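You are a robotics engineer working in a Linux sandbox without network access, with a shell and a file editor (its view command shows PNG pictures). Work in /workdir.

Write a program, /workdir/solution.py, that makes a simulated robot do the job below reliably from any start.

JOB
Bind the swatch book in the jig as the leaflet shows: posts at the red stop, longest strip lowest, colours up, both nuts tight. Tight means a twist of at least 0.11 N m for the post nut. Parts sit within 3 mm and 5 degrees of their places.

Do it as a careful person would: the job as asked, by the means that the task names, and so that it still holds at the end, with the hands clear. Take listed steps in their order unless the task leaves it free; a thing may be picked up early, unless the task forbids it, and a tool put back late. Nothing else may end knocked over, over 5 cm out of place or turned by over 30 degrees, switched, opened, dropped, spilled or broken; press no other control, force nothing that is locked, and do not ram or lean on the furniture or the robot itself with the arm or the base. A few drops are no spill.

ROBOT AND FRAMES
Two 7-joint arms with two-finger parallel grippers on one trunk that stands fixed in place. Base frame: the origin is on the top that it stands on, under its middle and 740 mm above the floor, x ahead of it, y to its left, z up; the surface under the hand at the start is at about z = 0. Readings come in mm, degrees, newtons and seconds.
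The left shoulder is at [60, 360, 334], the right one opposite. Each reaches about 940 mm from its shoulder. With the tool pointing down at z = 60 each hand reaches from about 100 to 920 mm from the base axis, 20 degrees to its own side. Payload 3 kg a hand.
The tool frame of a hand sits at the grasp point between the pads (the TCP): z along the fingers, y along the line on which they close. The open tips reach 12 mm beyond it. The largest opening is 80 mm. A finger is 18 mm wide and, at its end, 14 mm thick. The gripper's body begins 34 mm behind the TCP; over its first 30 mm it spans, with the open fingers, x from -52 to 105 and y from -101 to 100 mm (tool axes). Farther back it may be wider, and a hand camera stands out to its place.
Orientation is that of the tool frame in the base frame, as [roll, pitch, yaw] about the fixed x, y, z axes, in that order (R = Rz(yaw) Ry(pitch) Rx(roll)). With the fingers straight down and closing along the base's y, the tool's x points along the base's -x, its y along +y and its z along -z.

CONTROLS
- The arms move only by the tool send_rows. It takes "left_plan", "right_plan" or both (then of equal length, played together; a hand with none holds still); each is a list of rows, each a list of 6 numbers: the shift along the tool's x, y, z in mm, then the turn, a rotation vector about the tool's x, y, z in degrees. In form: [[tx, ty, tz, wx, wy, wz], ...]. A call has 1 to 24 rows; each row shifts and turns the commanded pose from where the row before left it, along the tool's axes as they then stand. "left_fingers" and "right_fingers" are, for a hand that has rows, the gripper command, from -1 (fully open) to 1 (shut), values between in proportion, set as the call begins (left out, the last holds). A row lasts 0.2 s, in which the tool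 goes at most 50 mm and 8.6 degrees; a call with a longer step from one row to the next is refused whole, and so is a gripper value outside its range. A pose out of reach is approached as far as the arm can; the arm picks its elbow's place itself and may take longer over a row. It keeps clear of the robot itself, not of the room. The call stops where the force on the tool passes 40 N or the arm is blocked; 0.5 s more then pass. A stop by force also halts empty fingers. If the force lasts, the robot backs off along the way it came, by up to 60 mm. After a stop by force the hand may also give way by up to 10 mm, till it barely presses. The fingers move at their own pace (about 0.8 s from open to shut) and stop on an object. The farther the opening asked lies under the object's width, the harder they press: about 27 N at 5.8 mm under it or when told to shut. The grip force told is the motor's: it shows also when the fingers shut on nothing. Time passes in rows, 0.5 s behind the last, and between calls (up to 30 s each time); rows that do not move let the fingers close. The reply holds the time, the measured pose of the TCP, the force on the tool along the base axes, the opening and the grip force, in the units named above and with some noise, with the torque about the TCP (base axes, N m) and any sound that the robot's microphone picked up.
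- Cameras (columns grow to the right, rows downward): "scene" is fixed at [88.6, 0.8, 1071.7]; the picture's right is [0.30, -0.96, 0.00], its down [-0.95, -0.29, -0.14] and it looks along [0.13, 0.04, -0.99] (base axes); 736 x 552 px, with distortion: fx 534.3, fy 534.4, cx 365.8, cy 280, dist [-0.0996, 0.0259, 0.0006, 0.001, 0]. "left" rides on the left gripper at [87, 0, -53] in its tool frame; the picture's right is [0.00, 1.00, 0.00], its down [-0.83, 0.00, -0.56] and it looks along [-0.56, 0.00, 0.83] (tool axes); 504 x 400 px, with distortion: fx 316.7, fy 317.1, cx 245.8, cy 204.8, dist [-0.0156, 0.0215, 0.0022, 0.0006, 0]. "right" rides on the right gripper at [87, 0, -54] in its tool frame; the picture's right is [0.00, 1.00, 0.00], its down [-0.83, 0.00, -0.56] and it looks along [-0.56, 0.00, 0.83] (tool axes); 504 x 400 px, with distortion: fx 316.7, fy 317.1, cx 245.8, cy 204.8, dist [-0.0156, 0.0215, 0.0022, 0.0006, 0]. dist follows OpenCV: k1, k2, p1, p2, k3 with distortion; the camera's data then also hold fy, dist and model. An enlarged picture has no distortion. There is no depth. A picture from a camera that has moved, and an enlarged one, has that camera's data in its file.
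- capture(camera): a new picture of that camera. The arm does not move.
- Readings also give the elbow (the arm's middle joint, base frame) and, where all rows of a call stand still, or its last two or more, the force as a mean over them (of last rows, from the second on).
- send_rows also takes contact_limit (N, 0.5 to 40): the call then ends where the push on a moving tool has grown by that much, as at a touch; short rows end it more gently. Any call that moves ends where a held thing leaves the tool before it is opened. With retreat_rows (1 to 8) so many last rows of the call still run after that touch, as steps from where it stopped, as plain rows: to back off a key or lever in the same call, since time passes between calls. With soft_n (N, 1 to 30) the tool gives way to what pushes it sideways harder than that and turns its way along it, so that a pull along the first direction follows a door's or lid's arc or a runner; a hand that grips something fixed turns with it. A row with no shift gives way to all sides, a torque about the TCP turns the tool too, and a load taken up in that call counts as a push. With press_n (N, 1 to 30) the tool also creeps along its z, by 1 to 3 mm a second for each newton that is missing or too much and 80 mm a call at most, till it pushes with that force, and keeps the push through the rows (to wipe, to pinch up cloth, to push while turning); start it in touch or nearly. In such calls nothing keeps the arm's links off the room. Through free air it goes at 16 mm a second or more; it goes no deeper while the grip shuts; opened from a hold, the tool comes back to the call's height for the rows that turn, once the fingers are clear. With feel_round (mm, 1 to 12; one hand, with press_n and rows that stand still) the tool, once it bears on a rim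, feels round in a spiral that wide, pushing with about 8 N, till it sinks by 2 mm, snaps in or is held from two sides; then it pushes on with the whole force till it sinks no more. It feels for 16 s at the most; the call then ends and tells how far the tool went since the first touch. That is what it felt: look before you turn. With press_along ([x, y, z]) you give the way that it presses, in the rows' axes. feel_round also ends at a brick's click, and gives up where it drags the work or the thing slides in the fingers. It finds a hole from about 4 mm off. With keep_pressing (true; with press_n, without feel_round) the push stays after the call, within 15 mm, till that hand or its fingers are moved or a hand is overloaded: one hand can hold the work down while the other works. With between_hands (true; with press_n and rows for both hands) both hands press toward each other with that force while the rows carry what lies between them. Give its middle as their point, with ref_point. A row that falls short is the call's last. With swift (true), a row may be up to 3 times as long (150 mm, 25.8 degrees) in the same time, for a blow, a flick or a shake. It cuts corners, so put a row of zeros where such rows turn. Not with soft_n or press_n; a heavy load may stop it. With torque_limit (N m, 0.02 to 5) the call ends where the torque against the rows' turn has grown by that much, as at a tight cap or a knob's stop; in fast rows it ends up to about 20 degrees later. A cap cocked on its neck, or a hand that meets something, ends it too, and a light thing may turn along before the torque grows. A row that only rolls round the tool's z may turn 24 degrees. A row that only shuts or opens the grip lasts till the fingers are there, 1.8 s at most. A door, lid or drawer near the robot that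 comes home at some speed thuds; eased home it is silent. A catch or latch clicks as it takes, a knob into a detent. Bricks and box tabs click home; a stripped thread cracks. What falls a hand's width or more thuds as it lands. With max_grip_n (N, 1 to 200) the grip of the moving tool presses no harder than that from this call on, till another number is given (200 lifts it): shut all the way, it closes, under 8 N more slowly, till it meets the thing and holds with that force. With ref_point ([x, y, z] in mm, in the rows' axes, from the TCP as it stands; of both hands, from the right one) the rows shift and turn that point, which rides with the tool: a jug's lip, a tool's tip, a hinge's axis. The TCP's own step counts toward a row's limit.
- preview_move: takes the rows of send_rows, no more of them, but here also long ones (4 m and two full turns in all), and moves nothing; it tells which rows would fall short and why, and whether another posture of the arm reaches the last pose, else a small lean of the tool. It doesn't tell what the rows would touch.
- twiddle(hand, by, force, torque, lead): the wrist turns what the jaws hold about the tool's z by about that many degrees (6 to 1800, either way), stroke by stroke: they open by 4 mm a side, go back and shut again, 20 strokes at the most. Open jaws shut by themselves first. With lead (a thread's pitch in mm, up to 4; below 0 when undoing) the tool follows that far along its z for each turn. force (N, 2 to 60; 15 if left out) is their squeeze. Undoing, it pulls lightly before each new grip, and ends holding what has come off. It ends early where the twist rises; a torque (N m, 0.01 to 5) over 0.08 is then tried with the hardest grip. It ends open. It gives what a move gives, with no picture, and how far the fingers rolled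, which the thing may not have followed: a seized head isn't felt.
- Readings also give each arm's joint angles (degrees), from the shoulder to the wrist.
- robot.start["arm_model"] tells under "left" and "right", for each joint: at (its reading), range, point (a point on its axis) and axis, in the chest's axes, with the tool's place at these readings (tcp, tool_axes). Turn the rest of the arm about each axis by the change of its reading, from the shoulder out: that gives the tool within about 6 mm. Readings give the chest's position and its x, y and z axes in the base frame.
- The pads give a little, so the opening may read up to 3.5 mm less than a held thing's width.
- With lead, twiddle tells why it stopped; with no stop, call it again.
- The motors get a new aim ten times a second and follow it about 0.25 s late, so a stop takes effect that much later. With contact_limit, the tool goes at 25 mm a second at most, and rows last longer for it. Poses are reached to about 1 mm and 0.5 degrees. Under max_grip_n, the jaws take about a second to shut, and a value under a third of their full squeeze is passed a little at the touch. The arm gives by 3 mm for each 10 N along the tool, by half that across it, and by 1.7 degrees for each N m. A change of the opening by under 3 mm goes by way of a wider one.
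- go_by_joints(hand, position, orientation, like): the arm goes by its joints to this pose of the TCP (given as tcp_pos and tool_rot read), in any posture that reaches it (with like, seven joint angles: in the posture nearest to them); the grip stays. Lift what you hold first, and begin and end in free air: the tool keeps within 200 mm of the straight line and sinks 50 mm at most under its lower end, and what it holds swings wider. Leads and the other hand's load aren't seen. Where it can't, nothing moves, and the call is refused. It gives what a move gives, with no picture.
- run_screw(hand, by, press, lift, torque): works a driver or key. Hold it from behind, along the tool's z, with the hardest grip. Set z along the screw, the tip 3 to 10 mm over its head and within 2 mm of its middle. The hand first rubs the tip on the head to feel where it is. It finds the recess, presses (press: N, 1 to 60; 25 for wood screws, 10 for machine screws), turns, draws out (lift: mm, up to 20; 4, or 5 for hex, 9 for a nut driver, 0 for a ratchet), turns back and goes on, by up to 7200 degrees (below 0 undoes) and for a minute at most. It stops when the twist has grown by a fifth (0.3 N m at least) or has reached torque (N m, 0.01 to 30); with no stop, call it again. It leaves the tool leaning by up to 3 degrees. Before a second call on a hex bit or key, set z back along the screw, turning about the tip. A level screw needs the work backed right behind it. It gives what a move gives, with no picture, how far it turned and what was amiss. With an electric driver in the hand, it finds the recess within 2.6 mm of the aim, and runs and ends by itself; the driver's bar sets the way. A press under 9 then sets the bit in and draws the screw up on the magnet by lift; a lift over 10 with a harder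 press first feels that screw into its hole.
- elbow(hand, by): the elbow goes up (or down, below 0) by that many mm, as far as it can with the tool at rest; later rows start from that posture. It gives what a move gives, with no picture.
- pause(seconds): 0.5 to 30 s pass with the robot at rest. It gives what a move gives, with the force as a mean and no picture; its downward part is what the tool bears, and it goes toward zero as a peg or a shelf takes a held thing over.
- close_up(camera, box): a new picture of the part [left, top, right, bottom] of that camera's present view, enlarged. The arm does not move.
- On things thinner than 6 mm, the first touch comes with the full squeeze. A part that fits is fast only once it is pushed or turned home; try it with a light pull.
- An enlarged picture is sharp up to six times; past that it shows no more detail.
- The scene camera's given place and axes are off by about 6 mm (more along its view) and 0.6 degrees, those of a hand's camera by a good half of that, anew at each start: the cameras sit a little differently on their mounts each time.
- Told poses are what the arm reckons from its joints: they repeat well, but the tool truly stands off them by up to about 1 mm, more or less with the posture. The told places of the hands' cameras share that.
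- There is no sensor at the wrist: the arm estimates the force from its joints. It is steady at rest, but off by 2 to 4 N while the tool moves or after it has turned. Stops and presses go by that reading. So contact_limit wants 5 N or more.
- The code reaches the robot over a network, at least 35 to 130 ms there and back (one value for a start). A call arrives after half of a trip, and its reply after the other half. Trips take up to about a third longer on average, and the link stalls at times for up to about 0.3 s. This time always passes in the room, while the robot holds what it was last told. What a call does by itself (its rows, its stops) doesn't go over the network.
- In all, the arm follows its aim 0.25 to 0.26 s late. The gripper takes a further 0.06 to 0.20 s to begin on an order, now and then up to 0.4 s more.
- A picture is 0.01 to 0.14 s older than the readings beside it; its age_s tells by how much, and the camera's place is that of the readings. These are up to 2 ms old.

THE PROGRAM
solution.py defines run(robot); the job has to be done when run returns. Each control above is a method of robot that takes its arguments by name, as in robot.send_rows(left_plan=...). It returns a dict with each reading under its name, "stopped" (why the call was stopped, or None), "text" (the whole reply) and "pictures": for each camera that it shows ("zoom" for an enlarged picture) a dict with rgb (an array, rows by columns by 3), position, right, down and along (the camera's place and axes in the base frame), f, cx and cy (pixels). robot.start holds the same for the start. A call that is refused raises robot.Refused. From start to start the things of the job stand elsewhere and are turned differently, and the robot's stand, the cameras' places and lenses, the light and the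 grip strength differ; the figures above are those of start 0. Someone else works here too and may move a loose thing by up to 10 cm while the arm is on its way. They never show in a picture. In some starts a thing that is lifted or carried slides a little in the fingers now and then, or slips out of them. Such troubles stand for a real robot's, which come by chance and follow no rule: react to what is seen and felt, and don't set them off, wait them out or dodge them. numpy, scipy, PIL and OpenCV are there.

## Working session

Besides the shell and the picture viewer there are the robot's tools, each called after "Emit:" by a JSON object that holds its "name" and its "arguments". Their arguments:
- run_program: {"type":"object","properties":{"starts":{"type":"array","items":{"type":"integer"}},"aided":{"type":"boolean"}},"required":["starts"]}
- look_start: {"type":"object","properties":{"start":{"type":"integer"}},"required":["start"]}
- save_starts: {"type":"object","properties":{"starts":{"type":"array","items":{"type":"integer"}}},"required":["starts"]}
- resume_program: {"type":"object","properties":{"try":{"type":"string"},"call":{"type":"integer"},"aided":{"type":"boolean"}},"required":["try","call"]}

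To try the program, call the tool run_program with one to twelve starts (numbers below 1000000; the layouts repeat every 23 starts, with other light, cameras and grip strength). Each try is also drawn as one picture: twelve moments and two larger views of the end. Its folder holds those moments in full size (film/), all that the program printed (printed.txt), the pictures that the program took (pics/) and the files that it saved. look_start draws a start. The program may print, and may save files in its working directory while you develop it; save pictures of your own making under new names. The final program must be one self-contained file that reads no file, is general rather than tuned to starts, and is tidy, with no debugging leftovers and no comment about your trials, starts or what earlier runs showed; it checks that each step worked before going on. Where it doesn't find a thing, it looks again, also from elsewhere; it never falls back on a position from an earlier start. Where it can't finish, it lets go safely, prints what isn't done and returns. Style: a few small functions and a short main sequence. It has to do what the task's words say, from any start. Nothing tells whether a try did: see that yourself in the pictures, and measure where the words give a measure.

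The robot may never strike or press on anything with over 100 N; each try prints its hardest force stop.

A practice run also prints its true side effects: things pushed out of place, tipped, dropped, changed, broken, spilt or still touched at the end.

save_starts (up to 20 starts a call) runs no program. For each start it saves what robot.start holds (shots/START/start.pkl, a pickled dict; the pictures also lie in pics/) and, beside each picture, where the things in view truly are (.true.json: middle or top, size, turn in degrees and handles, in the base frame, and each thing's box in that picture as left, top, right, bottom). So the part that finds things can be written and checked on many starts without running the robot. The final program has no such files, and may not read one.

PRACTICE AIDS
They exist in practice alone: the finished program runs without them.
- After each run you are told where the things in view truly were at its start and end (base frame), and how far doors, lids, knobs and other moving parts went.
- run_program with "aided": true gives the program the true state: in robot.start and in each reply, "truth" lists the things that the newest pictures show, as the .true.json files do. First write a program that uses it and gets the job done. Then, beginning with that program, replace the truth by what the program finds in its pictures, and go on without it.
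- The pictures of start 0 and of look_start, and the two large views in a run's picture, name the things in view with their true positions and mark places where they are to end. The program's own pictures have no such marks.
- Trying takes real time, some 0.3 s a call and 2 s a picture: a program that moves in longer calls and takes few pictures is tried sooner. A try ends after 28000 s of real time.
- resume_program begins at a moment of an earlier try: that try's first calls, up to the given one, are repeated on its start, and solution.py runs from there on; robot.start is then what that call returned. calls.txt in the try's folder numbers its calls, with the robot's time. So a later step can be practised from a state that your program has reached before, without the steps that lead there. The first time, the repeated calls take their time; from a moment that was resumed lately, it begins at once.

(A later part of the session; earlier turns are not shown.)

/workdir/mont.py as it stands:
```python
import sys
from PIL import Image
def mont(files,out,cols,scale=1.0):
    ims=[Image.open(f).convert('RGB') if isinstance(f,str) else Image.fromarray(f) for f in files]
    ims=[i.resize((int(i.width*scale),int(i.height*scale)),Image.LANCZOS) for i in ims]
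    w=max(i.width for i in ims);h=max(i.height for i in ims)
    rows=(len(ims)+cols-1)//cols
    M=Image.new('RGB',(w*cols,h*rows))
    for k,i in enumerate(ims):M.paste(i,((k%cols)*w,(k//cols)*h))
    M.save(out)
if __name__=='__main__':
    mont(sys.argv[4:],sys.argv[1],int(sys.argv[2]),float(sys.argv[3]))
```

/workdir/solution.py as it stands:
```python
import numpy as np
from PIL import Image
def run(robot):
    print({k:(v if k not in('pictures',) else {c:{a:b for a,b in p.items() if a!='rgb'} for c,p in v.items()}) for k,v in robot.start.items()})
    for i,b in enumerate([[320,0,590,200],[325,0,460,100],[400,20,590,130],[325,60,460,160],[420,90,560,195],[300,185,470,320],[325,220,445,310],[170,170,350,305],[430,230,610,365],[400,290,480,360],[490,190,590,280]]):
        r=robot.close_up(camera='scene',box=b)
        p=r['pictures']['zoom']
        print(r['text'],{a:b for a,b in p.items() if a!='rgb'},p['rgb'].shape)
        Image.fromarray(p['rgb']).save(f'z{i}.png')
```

View /tmp/a.png

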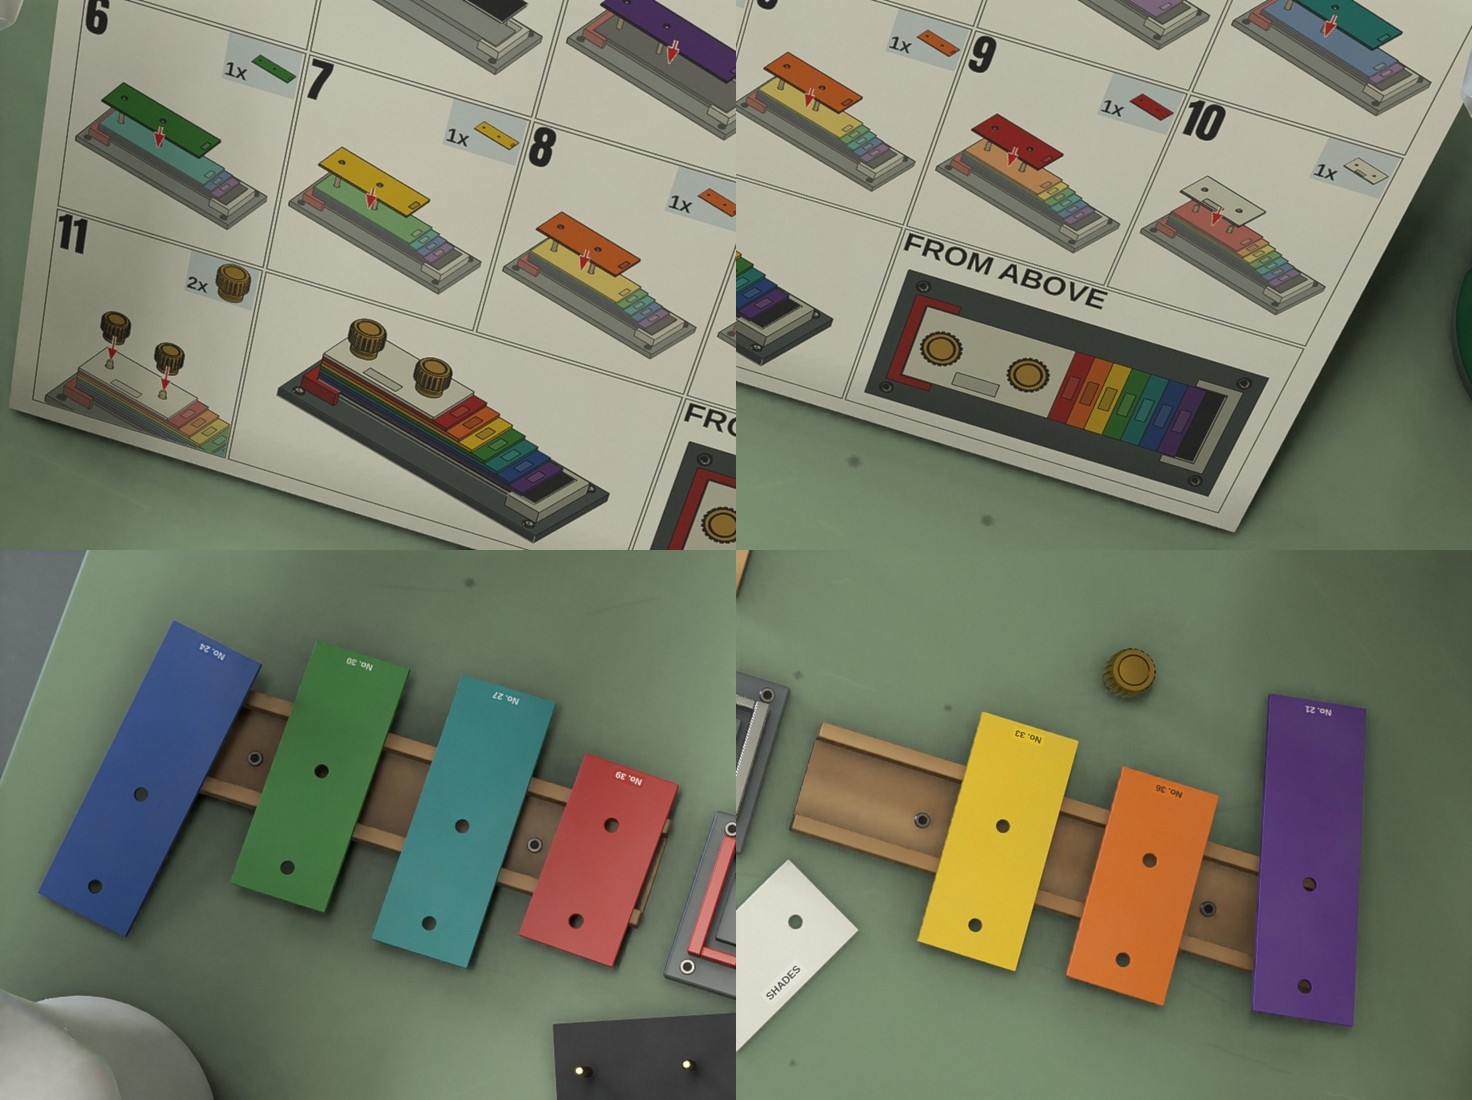

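View /tmp/b.png

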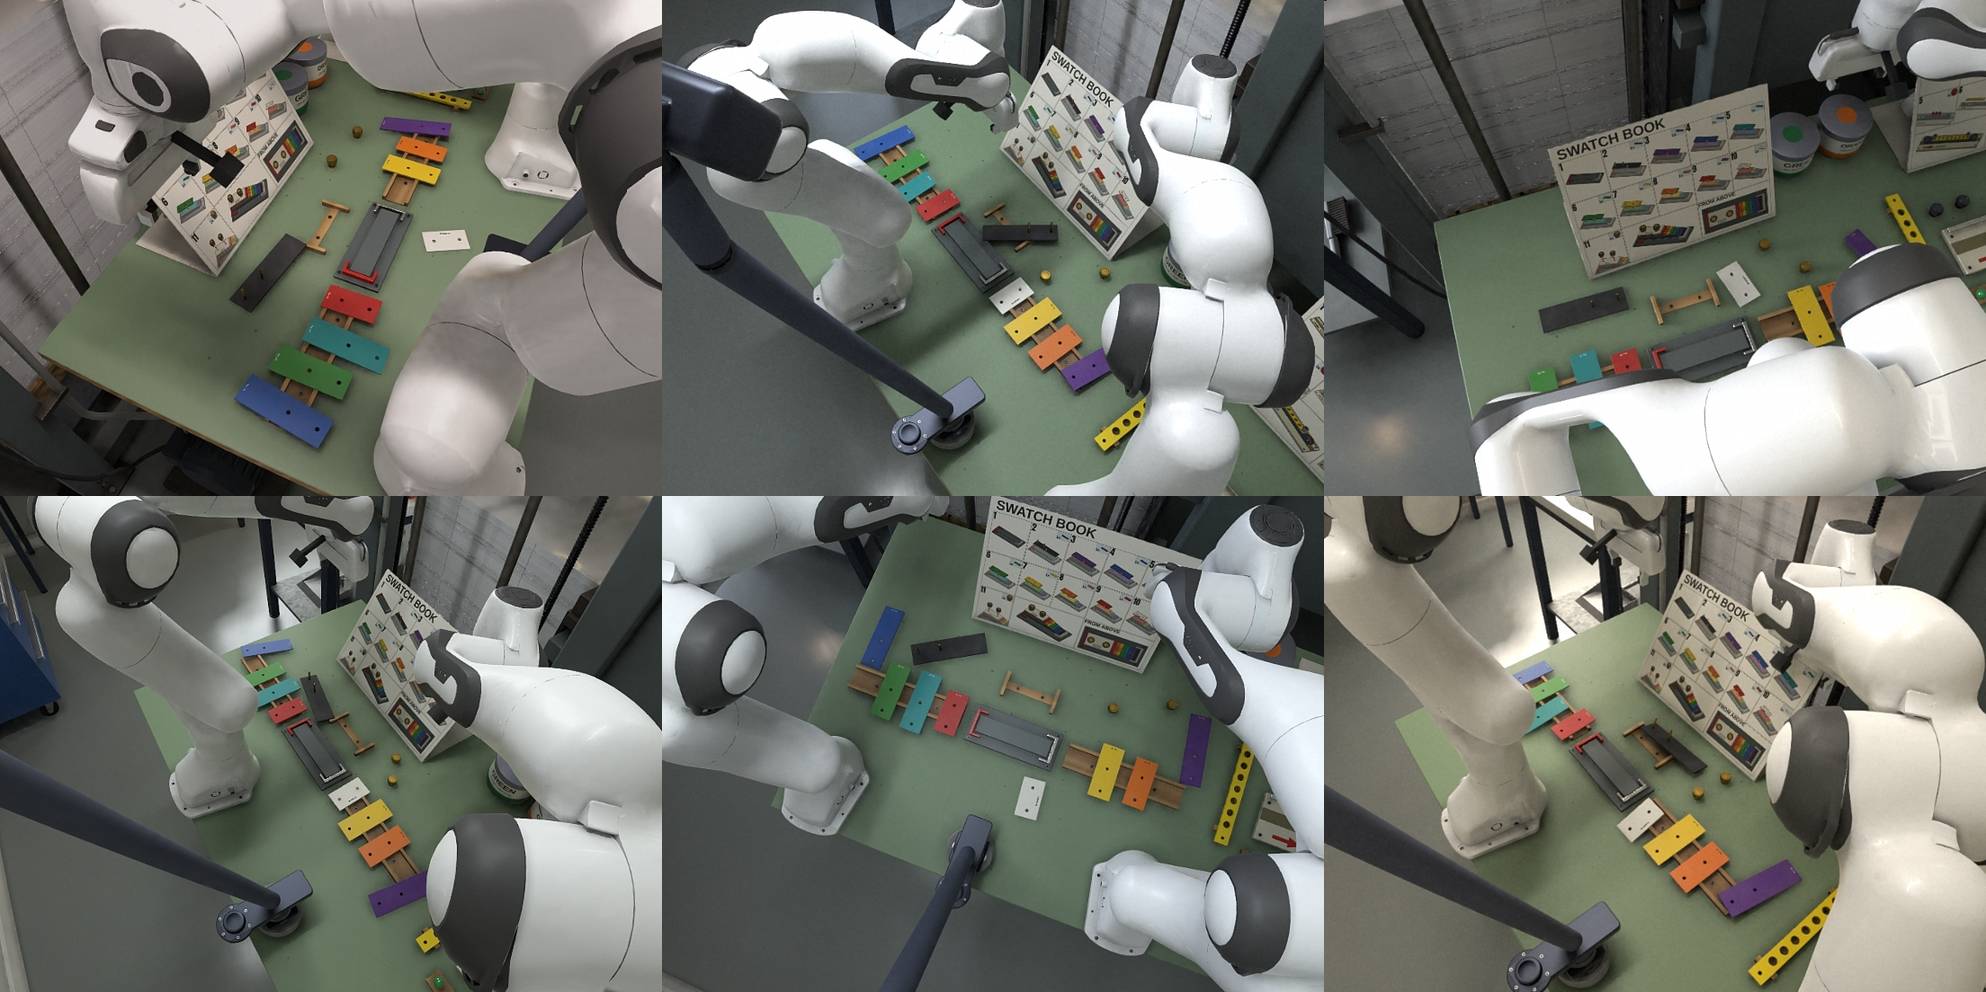

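View /tmp/c.png

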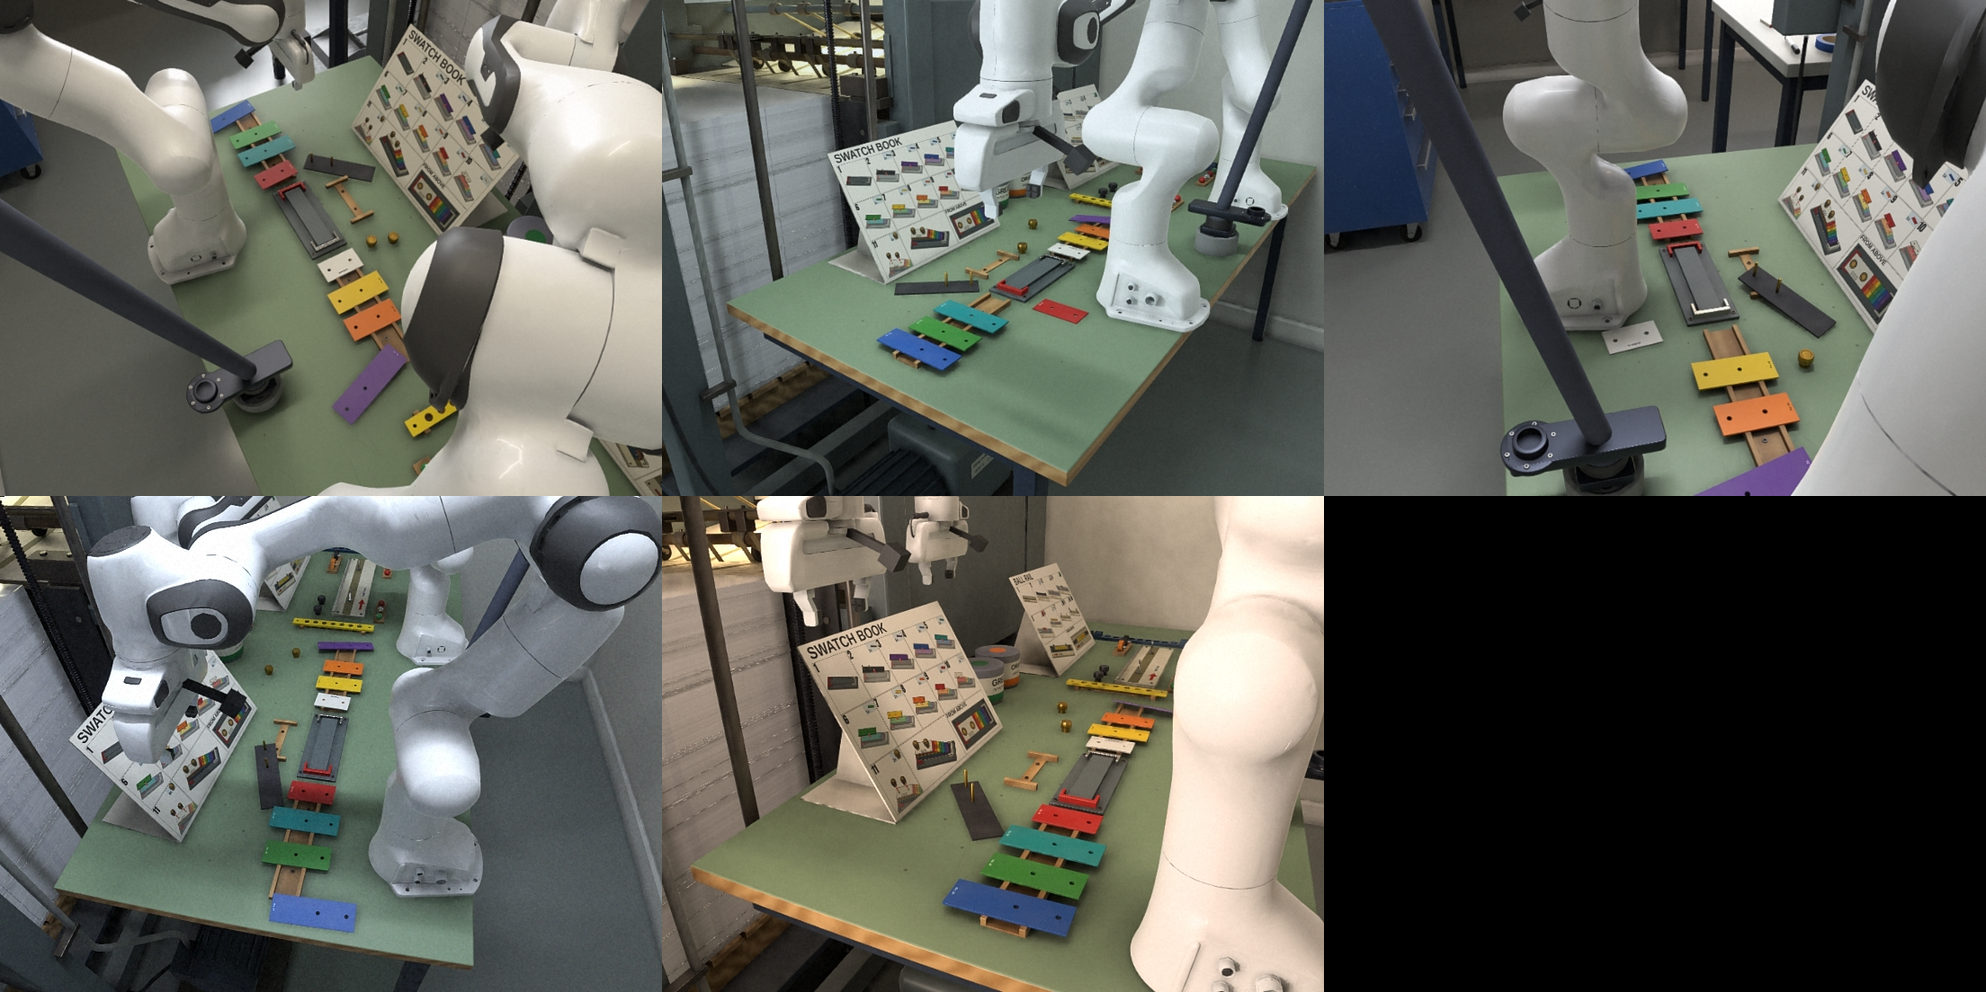

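```bash
cd /workdir; python3 - <<'E'
import pickle,numpy as np
from scipy.spatial.transform import Rotation as Ro
np.set_printoptions(precision=3,suppress=True,linewidth=200)
for s in range(12):
    d=pickle.load(open(f'shots/{s}/start.pkl','rb'))
    print(s,'scene',d['pictures']['scene']['position'],d['pictures']['scene']['f'],d['pictures']['scene']['rgb'].shape,d['chest position'])
    for h in('left','right'):
        R=Ro.from_euler('xyz',d[h+'_tool_rot'],degrees=True).as_matrix();p=d['pictures'][h]
        print('   ',d[h+'_tcp_pos'],d[h+'_tool_rot'],R.T@(p['position']-d[h+'_tcp_pos']),R.T@p['along'],p['f'],p['cx'],p['cy'],p['dist'][:2],p['rgb'].shape[:2],d['arm_model'][h]['point'][0])
E
cat runs/002_start0/calls.txt | head -5; python3 -c "import cv2,scipy,numpy;print(cv2.__version__,scipy.__version__,numpy.__version__)"; pip list 2>/dev/null | head -30; free -g; df -h /workdir
```

```text
0 scene [  88.6    0.8 1071.7] 534.3 (552, 736, 3) [0.0, -0.2, 334.1]
    [502.6, 280.9, 283.6] [180.0, -0.1, -180.0] [ 87.095  -0.4   -54.348] [-0.563 -0.002  0.826] 316.7 245.8 204.8 [-0.016  0.021] (400, 504) [60.0, 360.0, 0.0]
    [559.2, -280.9, 257.2] [180.0, 0.0, -180.0] [ 86.6  -0.5 -52.9] [-0.563 -0.001  0.826] 316.7 245.8 204.8 [-0.016  0.021] (400, 504) [60.0, -360.0, 0.0]
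1 scene [ 97.  634.4 797.9] 580.4 (552, 736, 3) [0.0, 0.1, 333.8]
    [459.8, 288.3, 341.9] [-179.9, 0.0, -180.0] [ 87.     -0.395 -54.499] [-0.563  0.001  0.826] 316.7 245.8 204.8 [-0.016  0.021] (400, 504) [60.0, 360.0, 0.0]
    [660.5, -161.8, 303.1] [-180.0, 0.0, 180.0] [ 86.7  -0.1 -53.3] [-0.563  0.     0.826] 316.7 245.8 204.8 [-0.016  0.021] (400, 504) [60.0, -360.0, 0.0]
2 scene [-122.5 -318.4 1211.7] 676.6 (552, 736, 3) [-0.1, -0.1, 334.0]
    [386.9, 413.9, 285.0] [-180.0, 0.0, 180.0] [ 87.3  -0.3 -54.4] [-0.561 -0.001  0.828] 316.7 245.8 204.8 [-0.016  0.021] (400, 504) [60.0, 360.0, 0.0]
    [557.6, 51.1, 307.1] [-180.0, 0.0, 180.0] [ 86.3  -0.1 -53.2] [-0.562 -0.     0.827] 316.7 245.8 204.8 [-0.016  0.021] (400, 504) [60.0, -360.0, 0.0]
3 scene [  51.5  572.6 1089.4] 628.0 (552, 736, 3) [0.1, -0.1, 333.9]
    [69.1, 779.5, 267.2] [180.0, 0.0, 180.0] [ 86.2   0.1 -54.3] [-0.562  0.002  0.827] 316.7 245.8 204.8 [-0.016  0.021] (400, 504) [60.0, 360.0, 0.0]
    [579.8, 24.0, 319.1] [-180.0, 0.0, -180.0] [ 86.6   0.4 -53.4] [-0.562  0.     0.827] 316.7 245.8 204.8 [-0.016  0.021] (400, 504) [60.0, -360.0, 0.0]
4 scene [ -24.8 -216.2  925.7] 473.1 (552, 736, 3) [0.3, -0.1, 334.0]
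    [446.0, 499.0, 349.8] [180.0, 0.0, 180.0] [ 86.8  -0.3 -54.4] [-0.563  0.     0.827] 316.7 245.8 204.8 [-0.016  0.021] (400, 504) [60.0, 360.0, 0.0]
    [480.2, 69.1, 269.6] [-180.0, 0.0, -180.0] [ 86.6   0.2 -53.3] [-0.562  0.001  0.827] 316.7 245.8 204.8 [-0.016  0.021] (400, 504) [60.0, -360.0, 0.0]
5 scene [  67.6  -25.6 1116.5] 557.1 (552, 736, 3) [0.1, 0.0, 333.9]
    [566.8, 351.7, 268.1] [-180.0, 0.0, 180.0] [ 86.9   0.2 -54.1] [-0.562 -0.001  0.827] 316.7 245.8 204.8 [-0.016  0.021] (400, 504) [60.0, 360.0, 0.0]
    [530.9, -227.0, 297.4] [-180.0, 0.0, 179.9] [ 86.8    -0.251 -53.1  ] [-0.562 -0.     0.827] 316.7 245.8 204.8 [-0.016  0.021] (400, 504) [60.0, -360.0, 0.0]
6 scene [ -43.2 -258.3  872.1] 530.7 (552, 736, 3) [0.2, -0.0, 333.8]
    [485.8, 501.4, 321.1] [180.0, 0.0, 179.9] [ 86.9    -0.352 -54.6  ] [-0.563  0.002  0.827] 316.7 245.8 204.8 [-0.016  0.021] (400, 504) [60.0, 360.0, 0.0]
    [604.4, 100.6, 259.0] [-180.0, 0.0, -180.0] [ 86.4   0.  -52.9] [-0.563  0.002  0.826] 316.7 245.8 204.8 [-0.016  0.021] (400, 504) [60.0, -360.0, 0.0]
7 scene [  -1.5 -273.5  897.8] 523.4 (552, 736, 3) [-0.1, 0.0, 334.0]
    [340.4, 516.0, 242.5] [180.0, 0.0, -180.0] [ 86.8  -0.3 -54.4] [-0.562 -0.002  0.827] 316.7 245.8 204.8 [-0.016  0.021] (400, 504) [60.0, 360.0, 0.0]
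    [551.5, 41.7, 335.3] [-180.0, 0.0, 180.0] [ 86.9  -0.  -52.9] [-0.562 -0.001  0.827] 316.7 245.8 204.8 [-0.016  0.021] (400, 504) [60.0, -360.0, 0.0]
8 scene [-347.5 1407.5  583.8] 676.6 (552, 736, 3) [-0.1, 0.1, 333.9]
    [68.9, 779.5, 330.6] [180.0, 0.0, -180.0] [ 86.9   0.  -54.3] [-0.561 -0.001  0.828] 316.7 245.8 204.8 [-0.016  0.021] (400, 504) [60.0, 360.0, 0.0]
    [554.1, 21.9, 269.0] [-180.0, 0.0, -179.8] [ 86.501   0.002 -53.4  ] [-0.562 -0.001  0.827] 316.7 245.8 204.8 [-0.016  0.021] (400, 504) [60.0, -360.0, 0.0]
9 scene [ -20.4 -408.2  676.8] 651.7 (552, 736, 3) [-0.2, 0.0, 334.1]
    [68.9, 779.7, 306.5] [180.0, 0.0, -180.0] [ 87.    0.2 -54.1] [-0.562  0.001  0.827] 316.7 245.8 204.8 [-0.016  0.021] (400, 504) [60.0, 360.0, 0.0]
    [558.4, 59.0, 286.1] [180.0, -0.1, -179.9] [ 86.594  -0.149 -53.349] [-0.562  0.001  0.827] 316.7 245.8 204.8 [-0.016  0.021] (400, 504) [60.0, -360.0, 0.0]
10 scene [124.7 854.5 822.8] 520.8 (552, 736, 3) [-0.1, -0.0, 334.1]
    [422.0, 423.8, 349.5] [180.0, -0.1, -180.0] [ 86.795   0.4   -54.149] [-0.562 -0.002  0.827] 316.7 245.8 204.8 [-0.016  0.021] (400, 504) [60.0, 360.0, 0.0]
    [649.3, -50.3, 246.4] [180.0, 0.0, -180.0] [ 87.   -0.1 -53.2] [-0.562 -0.001  0.827] 316.7 245.8 204.8 [-0.016  0.021] (400, 504) [60.0, -360.0, 0.0]
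11 scene [ 85.1 853.4 457.5] 619.0 (552, 736, 3) [0.1, 0.1, 334.0]
    [554.3, 280.7, 332.6] [180.0, 0.0, -180.0] [ 86.4  -0.5 -54.6] [-0.561 -0.001  0.828] 316.7 245.8 204.8 [-0.016  0.021] (400, 504) [60.0, 360.0, 0.0]
    [664.2, -196.8, 314.8] [-180.0, 0.0, -180.0] [ 86.5   0.2 -53.3] [-0.562 -0.001  0.827] 316.7 245.8 204.8 [-0.016  0.021] (400, 504) [60.0, -360.0, 0.0]
1 0.1 s close_up
2 0.5 s close_up
3 0.8 s close_up
4 1.2 s close_up
5 1.5 s close_up
4.12.0 1.16.1 2.3.5
               total        used        free      shared  buff/cache   available
Mem:               3           0           3           0           0           3
Swap:              0           0           0
Filesystem      Size  Used Avail Use% Mounted on
/dev/vda        252G  1.4G   80G   2% /
```

```bash
mkdir -p /workdir/dev; cd /workdir; cat > dev/base0.py <<'E'
import numpy as np, pickle, time
from scipy.spatial.transform import Rotation as Ro
np.set_printoptions(precision=2,suppress=True,linewidth=200)
DOWN=np.diag([-1.,1,-1])
def T_(R,p):
    T=np.eye(4);T[:3,:3]=R;T[:3,3]=p;return T
def rz(a):return Ro.from_euler('z',a,degrees=True).as_matrix()
def ry(a):return Ro.from_euler('y',a,degrees=True).as_matrix()
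def rx(a):return Ro.from_euler('x',a,degrees=True).as_matrix()
def down(x,y,z,yaw=0,tilt=0):return T_(rz(yaw)@DOWN@ry(tilt),[x,y,z])
class B:
    def __init__(s,robot):s.r=robot;s.last=robot.start;s.log=[]
    def pose(s,h):return T_(Ro.from_euler('xyz',s.last[h+'_tool_rot'],degrees=True).as_matrix(),s.last[h+'_tcp_pos'])
    def rows(s,A,Bp,mm=45,deg=8):
        rv=Ro.from_matrix(A[:3,:3].T@Bp[:3,:3]).as_rotvec(degrees=True);d=Bp[:3,3]-A[:3,3]
        n=max(1,int(np.ceil(max(np.linalg.norm(d)/mm,np.linalg.norm(rv)/deg))))
        return [[*((A[:3,:3]@Ro.from_rotvec(rv*i/n,degrees=True).as_matrix()).T@d/n),*(rv/n)] for i in range(n)]
    def call(s,name,**k):
        t=time.time();r=getattr(s.r,name)(**k)
        if 'left_tcp_pos' in r:s.last=r
        return r
    def move(s,h,T,mm=45,deg=8,fingers=None,**k):
        rows=s.rows(s.pose(h),T,mm,deg)
        if fingers is not None:k[h+'_fingers']=fingers
        for i in range(0,len(rows),24):
            r=s.call('send_rows',**{h+'_plan':[[float(v) for v in x] for x in rows[i:i+24]]},**k)
            if r['stopped']:break
        P=s.pose(h)
        print('move',h,T[:3,3],'err',P[:3,3]-T[:3,3],Ro.from_matrix(P[:3,:3].T@T[:3,:3]).as_rotvec(degrees=True),r['stopped'],r[h+'_joint angles'],r[h+'_ft_force'],r[h+'_gripper_width'],r['t'])
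        return r
    def shot(s,h,tag,box=None):
        r=s.call('capture',camera=h) if box is None else s.call('close_up',camera=h,box=box)
        p=r['pictures'][h if box is None else 'zoom']
        s.log.append(dict(tag=tag,hand=h,pic=p,pose=s.pose(h) if h!='scene' else None,width=s.last.get(h+'_gripper_width')))
        return r
    def save(s):pickle.dump(s.log,open('log.pkl','wb'))
E
cat dev/base0.py > solution.py; cat >> solution.py <<'E'
def run(robot):
    b=B(robot)
    r=b.move('left',down(400,280,330,0,0));print(r['text'],r.keys(),r['pictures'].keys())
    r=b.move('left',down(380,280,330,0,30))
    r=b.shot('left','s0');print(r['text'],r.keys())
    r=b.shot('left','s0z',[0,0,504,400]);print(r['text'],r.keys(),r['pictures']['zoom']['rgb'].shape)
    b.move('left',down(380,0,330,0,30));b.shot('left','s1')
    b.move('left',down(270,0,150,-90,0));b.shot('left','j0')
    b.move('left',down(270,50,100,-90,0));b.shot('left','j1')
    b.move('left',down(270,50,50,-90,0));b.shot('left','j2')
    b.move('left',down(270,0,150,0,0));b.shot('left','j3')
    b.move('left',down(230,0,90,0,0));b.shot('left','j4')
    b.move('left',down(270,223,100,0,0),fingers=0.45);b.shot('left','t0')
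    b.move('left',down(270,223,50,0,0));b.shot('left','t1');b.shot('left','t1z',[0,0,504,400])
    b.move('left',down(270,223,50,0,0),fingers=1);b.call('pause',seconds=1);b.shot('left','t2');b.shot('left','t2z',[160,260,340,400])
    for i in range(3):
        r=b.call('send_rows',left_plan=[[0,0,0,0,0,0]]);print(r['left_tcp_pos'],r['left_tool_rot'])
    for T in [down(200,360,30),down(220,350,30,-90),down(152,491,12),down(83,243,12),down(270,-350,20)]:
        A=b.pose('left')
        r=b.call('preview_move',left_plan=[[float(v) for v in x] for x in b.rows(A,T,60,30)]);print(T[:3,3],r)
    b.save()
E
```

```text
(no output)
```

Emit:
{"name": "run_program", "arguments": {"starts": [0], "aided": true}}

```text
start 0: the program ran to its end; ended at 27 s after 33 calls; force stops 0; side effects: none; picture: runs/003_start0/film.png
truly, at the start (base frame, mm): back cover middle [192.0, 58.0, 24.0], turned -69.0 degrees; colour strip middle [309.0, -377.0, 13.0], turned 9.0 degrees; colour strip middle [243.0, 382.0, 13.0], turned -10.0 degrees; colour strip middle [270.0, 223.0, 14.0], turned 0.0 degrees; colour strip middle [270.0, 300.0, 14.0], turned 0.0 degrees; colour strip middle [270.0, -225.0, 14.0], turned 0.0 degrees; colour strip middle [270.0, -300.0, 14.0], turned 0.0 degrees; colour strip middle [271.0, 153.0, 14.0], turned -2.0 degrees; front cover middle [180.0, -129.0, 2.0], turned -28.0 degrees; post nut middle [372.0, -265.0, 12.0], turned 149.0 degrees; post nut middle [482.0, -248.0, 12.0], turned 140.0 degrees; green ink can middle [635.0, -330.0, 46.0], turned -87.0 degrees; orange ink can middle [645.0, -465.0, 46.0], turned -80.0 degrees; leaflet middle [603.0, 0.0, 133.0], turned -90.0 degrees; keeper bar middle [335.0, -510.0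, 15.0], turned 0.0 degrees; thumb nut middle [400.0, -590.0, 13.0], turned -180.0 degrees
truly, at the end (base frame, mm): back cover middle [192.0, 58.0, 24.0], turned -69.0 degrees; colour strip middle [309.0, -377.0, 13.0], turned 9.0 degrees; colour strip middle [243.0, 382.0, 13.0], turned -10.0 degrees; colour strip middle [270.0, 223.0, 14.0], turned 0.0 degrees; colour strip middle [270.0, 300.0, 14.0], turned 0.0 degrees; colour strip middle [270.0, -225.0, 14.0], turned 0.0 degrees; colour strip middle [270.0, -300.0, 14.0], turned 0.0 degrees; colour strip middle [271.0, 153.0, 14.0], turned -2.0 degrees; front cover middle [180.0, -129.0, 2.0], turned -28.0 degrees; post nut middle [372.0, -265.0, 12.0], turned 149.0 degrees; post nut middle [482.0, -248.0, 12.0], turned 140.0 degrees; green ink can middle [635.0, -330.0, 46.0], turned -87.0 degrees; orange ink can middle [645.0, -465.0, 46.0], turned -80.0 degrees; leaflet middle [603.0, 0.0, 133.0], turned -90.0 degrees; keeper bar middle [335.0, -510.0, 15.0], turned 0.0 degrees; thumb nut middle [400.0, -590.0, 13.0], turned -180.0 degrees
left hand would fall short': 'row 9, 10 (row 9: the arm would meet the other arm; short by 10.0 mm and 0.0 degrees; another posture of the arm reaches the last pose)', 'truth': [{'name': 'back cover', 'centre': [192.0, 58.0, 24.0], 'size': [176.0, 50.0, 37.0], 'yaw': -69.0, 'tilt': 5, 'foot_top_z': [0.0, 47.0]}, {'name': 'colour strip', 'centre': [309.0, -377.0, 13.0], 'size': [165.0, 50.0, 3.0], 'yaw': 9.0, 'tilt': 7, 'foot_top_z': [0.0, 25.0]}, {'name': 'colour strip', 'centre': [243.0, 382.0, 13.0], 'size': [154.0, 50.0, 3.0], 'yaw': -10.0, 'tilt': 8, 'foot_top_z': [0.0, 26.0]}, {'name': 'colour strip', 'centre': [270.0, 223.0, 14.0], 'size': [143.0, 50.0, 3.0],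 'yaw': 0.0, 'tilt': 0, 'foot_top_z': [12.0, 15.0]}, {'name': 'colour strip', 'centre': [270.0, 300.0, 14.0], 'size': [132.0, 50.0, 3.0], 'yaw': 0.0, 'tilt': 0, 'foot_top_z': [12.0, 15.0]}, {'name': 'colour strip', 'centre': [270.0, -225.0, 14.0], 'size': [121.0, 50.0, 3.0], 'yaw': 0.0, 'tilt': 0, 'foot_top_z': [12.0, 15.0]}, {'name': 'colour strip', 'centre': [270.0, -300.0, 14.0], 'size': [110.0, 50.0, 3.0], 'yaw': 0.0, 'tilt': 0, 'foot_top_z': [12.0, 15.0]}, {'name': 'colour strip', 'centre': [271.0, 153.0, 14.0], 'size': [99.0, 50.0, 3.0], 'yaw': -2.0, 'tilt': 0, 'foot_top_z': [12.0, 15.0]}, {'name': 'front cover', 'centre': [180.0, -129.0, 2.0], 'size': [88.0, 50.0, 3.0], 'yaw': -28.0, 'tilt': 0, 'foot_top_z': [0.0, 3.0]}, {'name': 'post nut', 'centre': [372.0, -265.0, 12.0], 'size': [24.0, 23.0, 23.0], 'yaw': 149.0, 'tilt': 0, 'foot_top_z': [0.0, 23.0], 'handles': [[372.0, -265.0, 17.0]]}, {'name': 'post nut', 'centre': [482.0, -248.0, 12.0], 'size': [24.0, 23.0, 23.0], 'yaw': 140.0, 'tilt': 0, 'foot_top_z': [0.0, 23.0], 'handles': [[482.0, -248.0, 17.0]]}, {'name': 'green ink can', 'centre': [635.0, -330.0, 46.0], 'size': [119.0, 119.0, 92.0], 'yaw': -87.0, 'tilt': 0, 'foot_top_z': [0.0, 92.0]}, {'name': 'orange ink can', 'centre': [645.0, -465.0, 46.0], 'size': [119.0, 119.0, 92.0], 'yaw': -80.0, 'tilt': 0, 'foot_top_z': [0.0, 92.0]}, {'name': 'leaflet', 'centre': [603.0, 0.0, 133.0], 'size': [420.0, 193.0, 265.0], 'yaw': -90.0, 'tilt': 0, 'foot_top_z': [0.0, 265.0]}, {'name': 'keeper bar', 'centre': [335.0, -510.0, 15.0], 'size': [256.0, 30.0, 6.0], 'yaw': 0.0, 'tilt': 0, 'foot_top_z': [12.0, 18.0]}, {'name': 'thumb nut', 'centre': [400.0, -590.0, 13.0], 'size': [28.0, 27.0, 26.0], 'yaw': -180.0, 'tilt': 0, 'foot_top_z': [0.0, 26.0], 'handles': [[400.0, -590.0,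 20.0]]}], 'pictures': {}}
```

```bash
cd /workdir; sed "s/'truth': \[.*//" runs/003_start0/printed.txt | cut -c1-500; cat > dev/show.py <<'E'
import sys,pickle
sys.path.insert(0,'/workdir')
from mont import mont
L=pickle.load(open(sys.argv[1]+'/log.pkl','rb'))
tags=sys.argv[4:]
mont([l['pic']['rgb'] for l in L if not tags or l['tag'] in tags],'/tmp/a.png',int(sys.argv[2]),float(sys.argv[3]))
E
python3 dev/show.py runs/003_start0 4 1 s0 s1 j0 j1 j2 j3 j4 t0 t1 t1z t2 t2z
```

```text
move left [400. 280. 330.] err [-0.2  0.4 -1. ] [ 0.   0.2 -0. ] None [6.8, -36.1, 6.0, 153.2, 3.9, 62.7, 9.8] [2.7, 0.9, -2.4] 79.9 1.2
t: 1.2
left_tcp_pos: [399.8, 280.4, 329.0]
left_tool_rot: [180.0, 0.2, 180.0]
left_ft_force: [2.7, 0.9, -2.4]
left_ft_torque: [-0.16, 0.23, -0.06]
left_gripper_width: 79.9
left_gripper_force: 0.0
left_joint angles: [6.8, -36.1, 6.0, 153.2, 3.9, 62.7, 9.8]
left_elbow: [-59.9, 366.0, 638.0]
right_tcp_pos: [559.2, -280.9, 257.1]
right_tool_rot: [180.0, 0.0, -180.0]
right_ft_force: [0.6, 0.1, 0.9]
right_ft_torque: [0.04, 0.21, 0.14]
right_gripper_width: 79.9
right_gripper_force: 0.1
right_joint angles: [4.6, -1.8, 4.3, 132.5, 0.2, 49.2, 8.9]
right_elbow: [131.9, -348.1, 652.1]
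left joints allow a turn about the tool's z of: [280.0, -140.0]
chest position: [0.0, -0.2, 334.1]
chest axes: [[1.0, 0.0, 0.0], [0.0, 1.0, 0.0], [0.0, 0.0, 1.0]] dict_keys(['stopped', 'text', 't', 'left_tcp_pos', 'left_tool_rot', 'left_ft_force', 'left_ft_torque', 'left_gripper_width', 'left_gripper_force', 'left_joint angles', 'left_elbow', 'right_tcp_pos', 'right_tool_rot', 'right_ft_force', 'right_ft_torque', 'right_gripper_width', 'right_gripper_force', 'right_joint angles', 'right_elbow', "left joints allow a turn about the tool's z of", 'chest position', 'chest axes', 'truth', 'picture
move left [380. 280. 330.] err [ 0.6 -0.1  0.9] [ 0.05 -0.   -0.09] None [6.7, -18.7, 3.7, 136.5, 6.1, 91.9, 8.4] [2.4, 2.1, 1.4] 79.9 2.8
taken dict_keys(['stopped', 'text', 'taken', 'truth', 'pictures'])
0.99 times; it has an f, cx and cy of its own dict_keys(['stopped', 'text', '0.99 times; it has an f, cx and cy of its own', 'truth', 'pictures']) (396, 504, 3)
move left [380.   0. 330.] err [0.8 0.4 0.1] [ 0.15  0.   -0.09] None [20.1, 2.7, 20.6, 114.5, 18.2, 86.7, 36.0] [0.3, -0.7, -0.8] 79.9 5.7
move left [270.   0. 150.] err [-0.7 -0.9  0.6] [-0.2  0.2  0.1] None [30.6, -2.5, 29.7, 153.1, 3.1, 29.1, -32.3] [2.7, 1.9, 0.5] 79.9 8.9
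move left [270.  50. 100.] err [-0.3  0.2  0.5] [ 0.2 -0.   0.1] None [28.1, 1.6, 27.2, 160.8, -3.0, 17.7, -31.7] [3.4, 1.2, 2.7] 79.9 9.9
move left [270.  50.  50.] err [-0.5 -0.5 -0.6] [-0.3 -0.1  0.2] None [32.8, 13.7, 17.5, 158.0, -23.4, 10.0, -16.9] [1.4, 3.6, 2.0] 79.9 12.0
move left [270.   0. 150.] err [-0.5 -0.5  1.1] [-0.1  0.1 -0. ] None [38.0, -2.5, 22.2, 153.2, 2.0, 29.0, 58.4] [-0.4, 0.2, -4.1] 79.9 15.0
move left [230.   0.  90.] err [ 0.   0.5 -0.4] [-0.1  0.1 -0.2] None [40.4, 6.9, 22.4, 156.3, -8.9, 17.3, 70.8] [1.3, 1.4, -0.5] 79.9 16.2
move left [270. 223. 100.] err [-0.4 -9.2 -0.5] [ 0.1 -0.1  0.2] None [-22.4, -70.7, 92.5, 173.8, 90.2, 70.6, -15.7] [0.8, -1.2, 0.3] 21.6 19.8
move left [270. 223.  50.] err [0.3 0.7 0.1] [ 0.2 -0.2 -0.4] None [-30.4, -68.8, 106.4, 171.6, 102.8, 66.8, -21.9] [-0.8, 0.7, 0.7] 21.6 21.1
move left [270. 223.  50.] err [-0.1 -0.7 -0.4] [ 0.2 -0.2  0.1] None [-30.2, -68.6, 106.4, 171.5, 102.8, 66.6, -21.1] [-0.3, 0.7, 0.0] 0.0 22.5
[269.9, 222.3, 49.6] [179.8, -0.2, -179.9]
[269.9, 222.3, 49.6] [179.8, -0.2, -179.9]
[269.9, 222.3, 49.6] [179.8, -0.2, -179.9]
[200. 360.  30.] {'stopped': None, 'text': "left hand would fall short: row 2, 3 (row 2: the arm would meet the robot's body; short by 45.0 mm and 0.0 degrees; no clear posture reaches the last pose from here)", 'left hand would fall short': "row 2, 3 (row 2: the arm would meet the robot's body; short by 45.0 mm and 0.0 degrees; no clear posture reaches the last pose from here)", 
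[220. 350.  30.] {'stopped': None, 'text': "left hand would fall short: row 2, 3, 4 (row 2: the arm would meet the robot's body; short by 21.0 mm and 14.0 degrees; no clear posture reaches the last pose from here)", 'left hand would fall short': "row 2, 3, 4 (row 2: the arm would meet the robot's body; short by 21.0 mm and 14.0 degrees; no clear posture reaches the last pose from here)", 
[152. 491.  12.] {'stopped': None, 'text': "left hand would fall short: row 2, 3, 4, 5 (row 2: the arm would meet the robot's body; short by 58.0 mm and 0.0 degrees; no clear posture reaches the last pose from here; it does with the tool turned by [-30.0, 0.0, 0.0] degrees about the base axes)", 'left hand would fall short': "row 2, 3, 4, 5 (row 2: the arm would meet the robot's body; short by 58.0 mm and 0.0 degrees; no clear posture reaches the last pose from here; it does with the tool turned
[ 83. 243.  12.] {'stopped': None, 'text': "left hand would fall short: row 2, 3, 4 (row 2: the arm would meet the robot's body; short by 9.0 mm and 0.0 degrees; no clear posture reaches the last pose from here)", 'left hand would fall short': "row 2, 3, 4 (row 2: the arm would meet the robot's body; short by 9.0 mm and 0.0 degrees; no clear posture reaches the last pose from here)", 
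[ 270. -350.   20.] {'stopped': None, 'text': 'left hand would fall short: row 9, 10 (row 9: the arm would meet the other arm; short by 10.0 mm and 0.0 degrees; another posture of the arm reaches the last pose)', 'left hand would fall short': 'row 9, 10 (row 9: the arm would meet the other arm; short by 10.0 mm and 0.0 degrees; another posture of the arm reaches the last pose)', 
```

View /tmp/a.png

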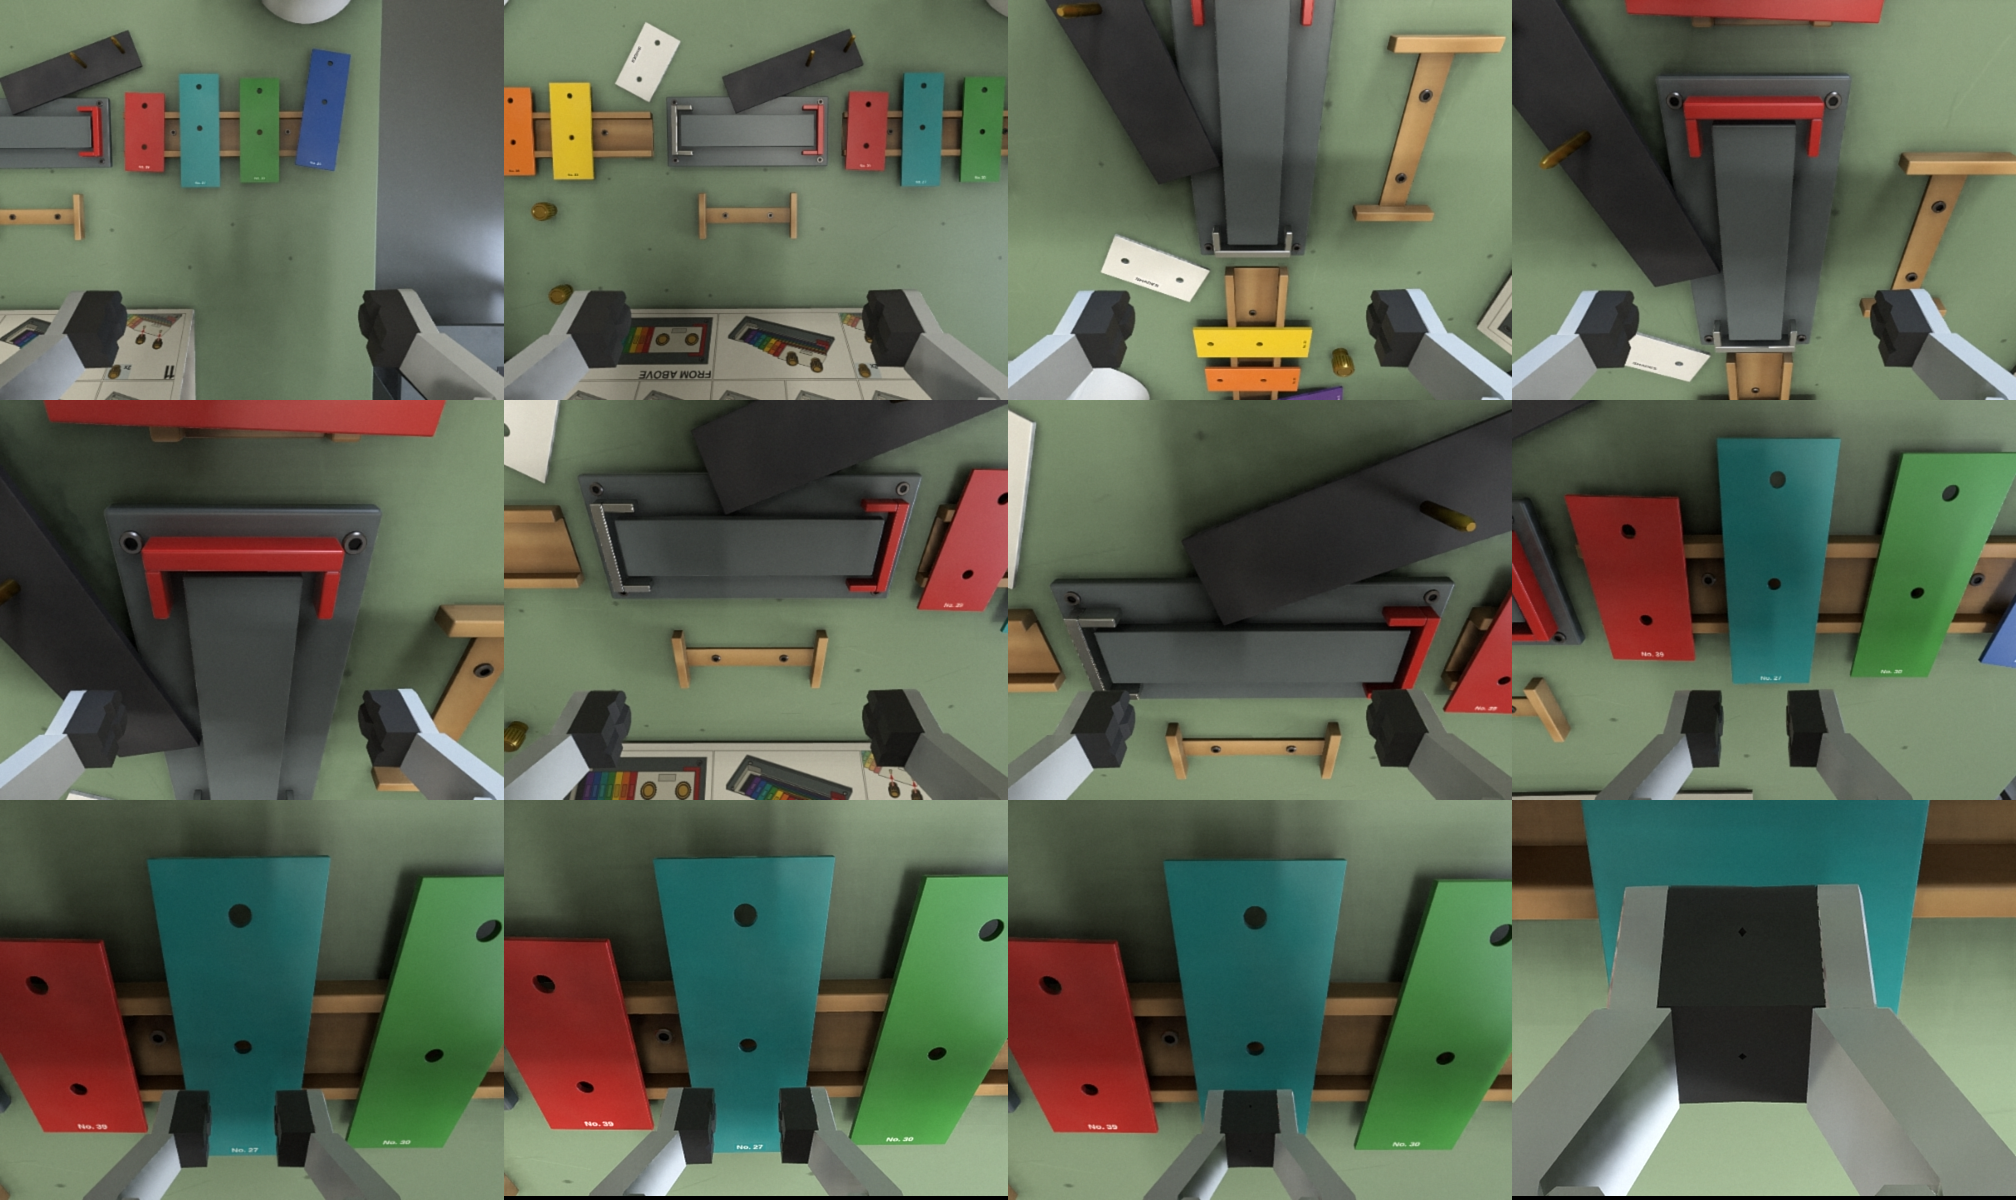

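```bash
cd /workdir; python3 mont.py /tmp/a.png 6 0.66 shots/{0,1,2,3,4,5,6,7,8,9,10,11}/pics/000_{left,right}.png
```

```text
(no output)
```

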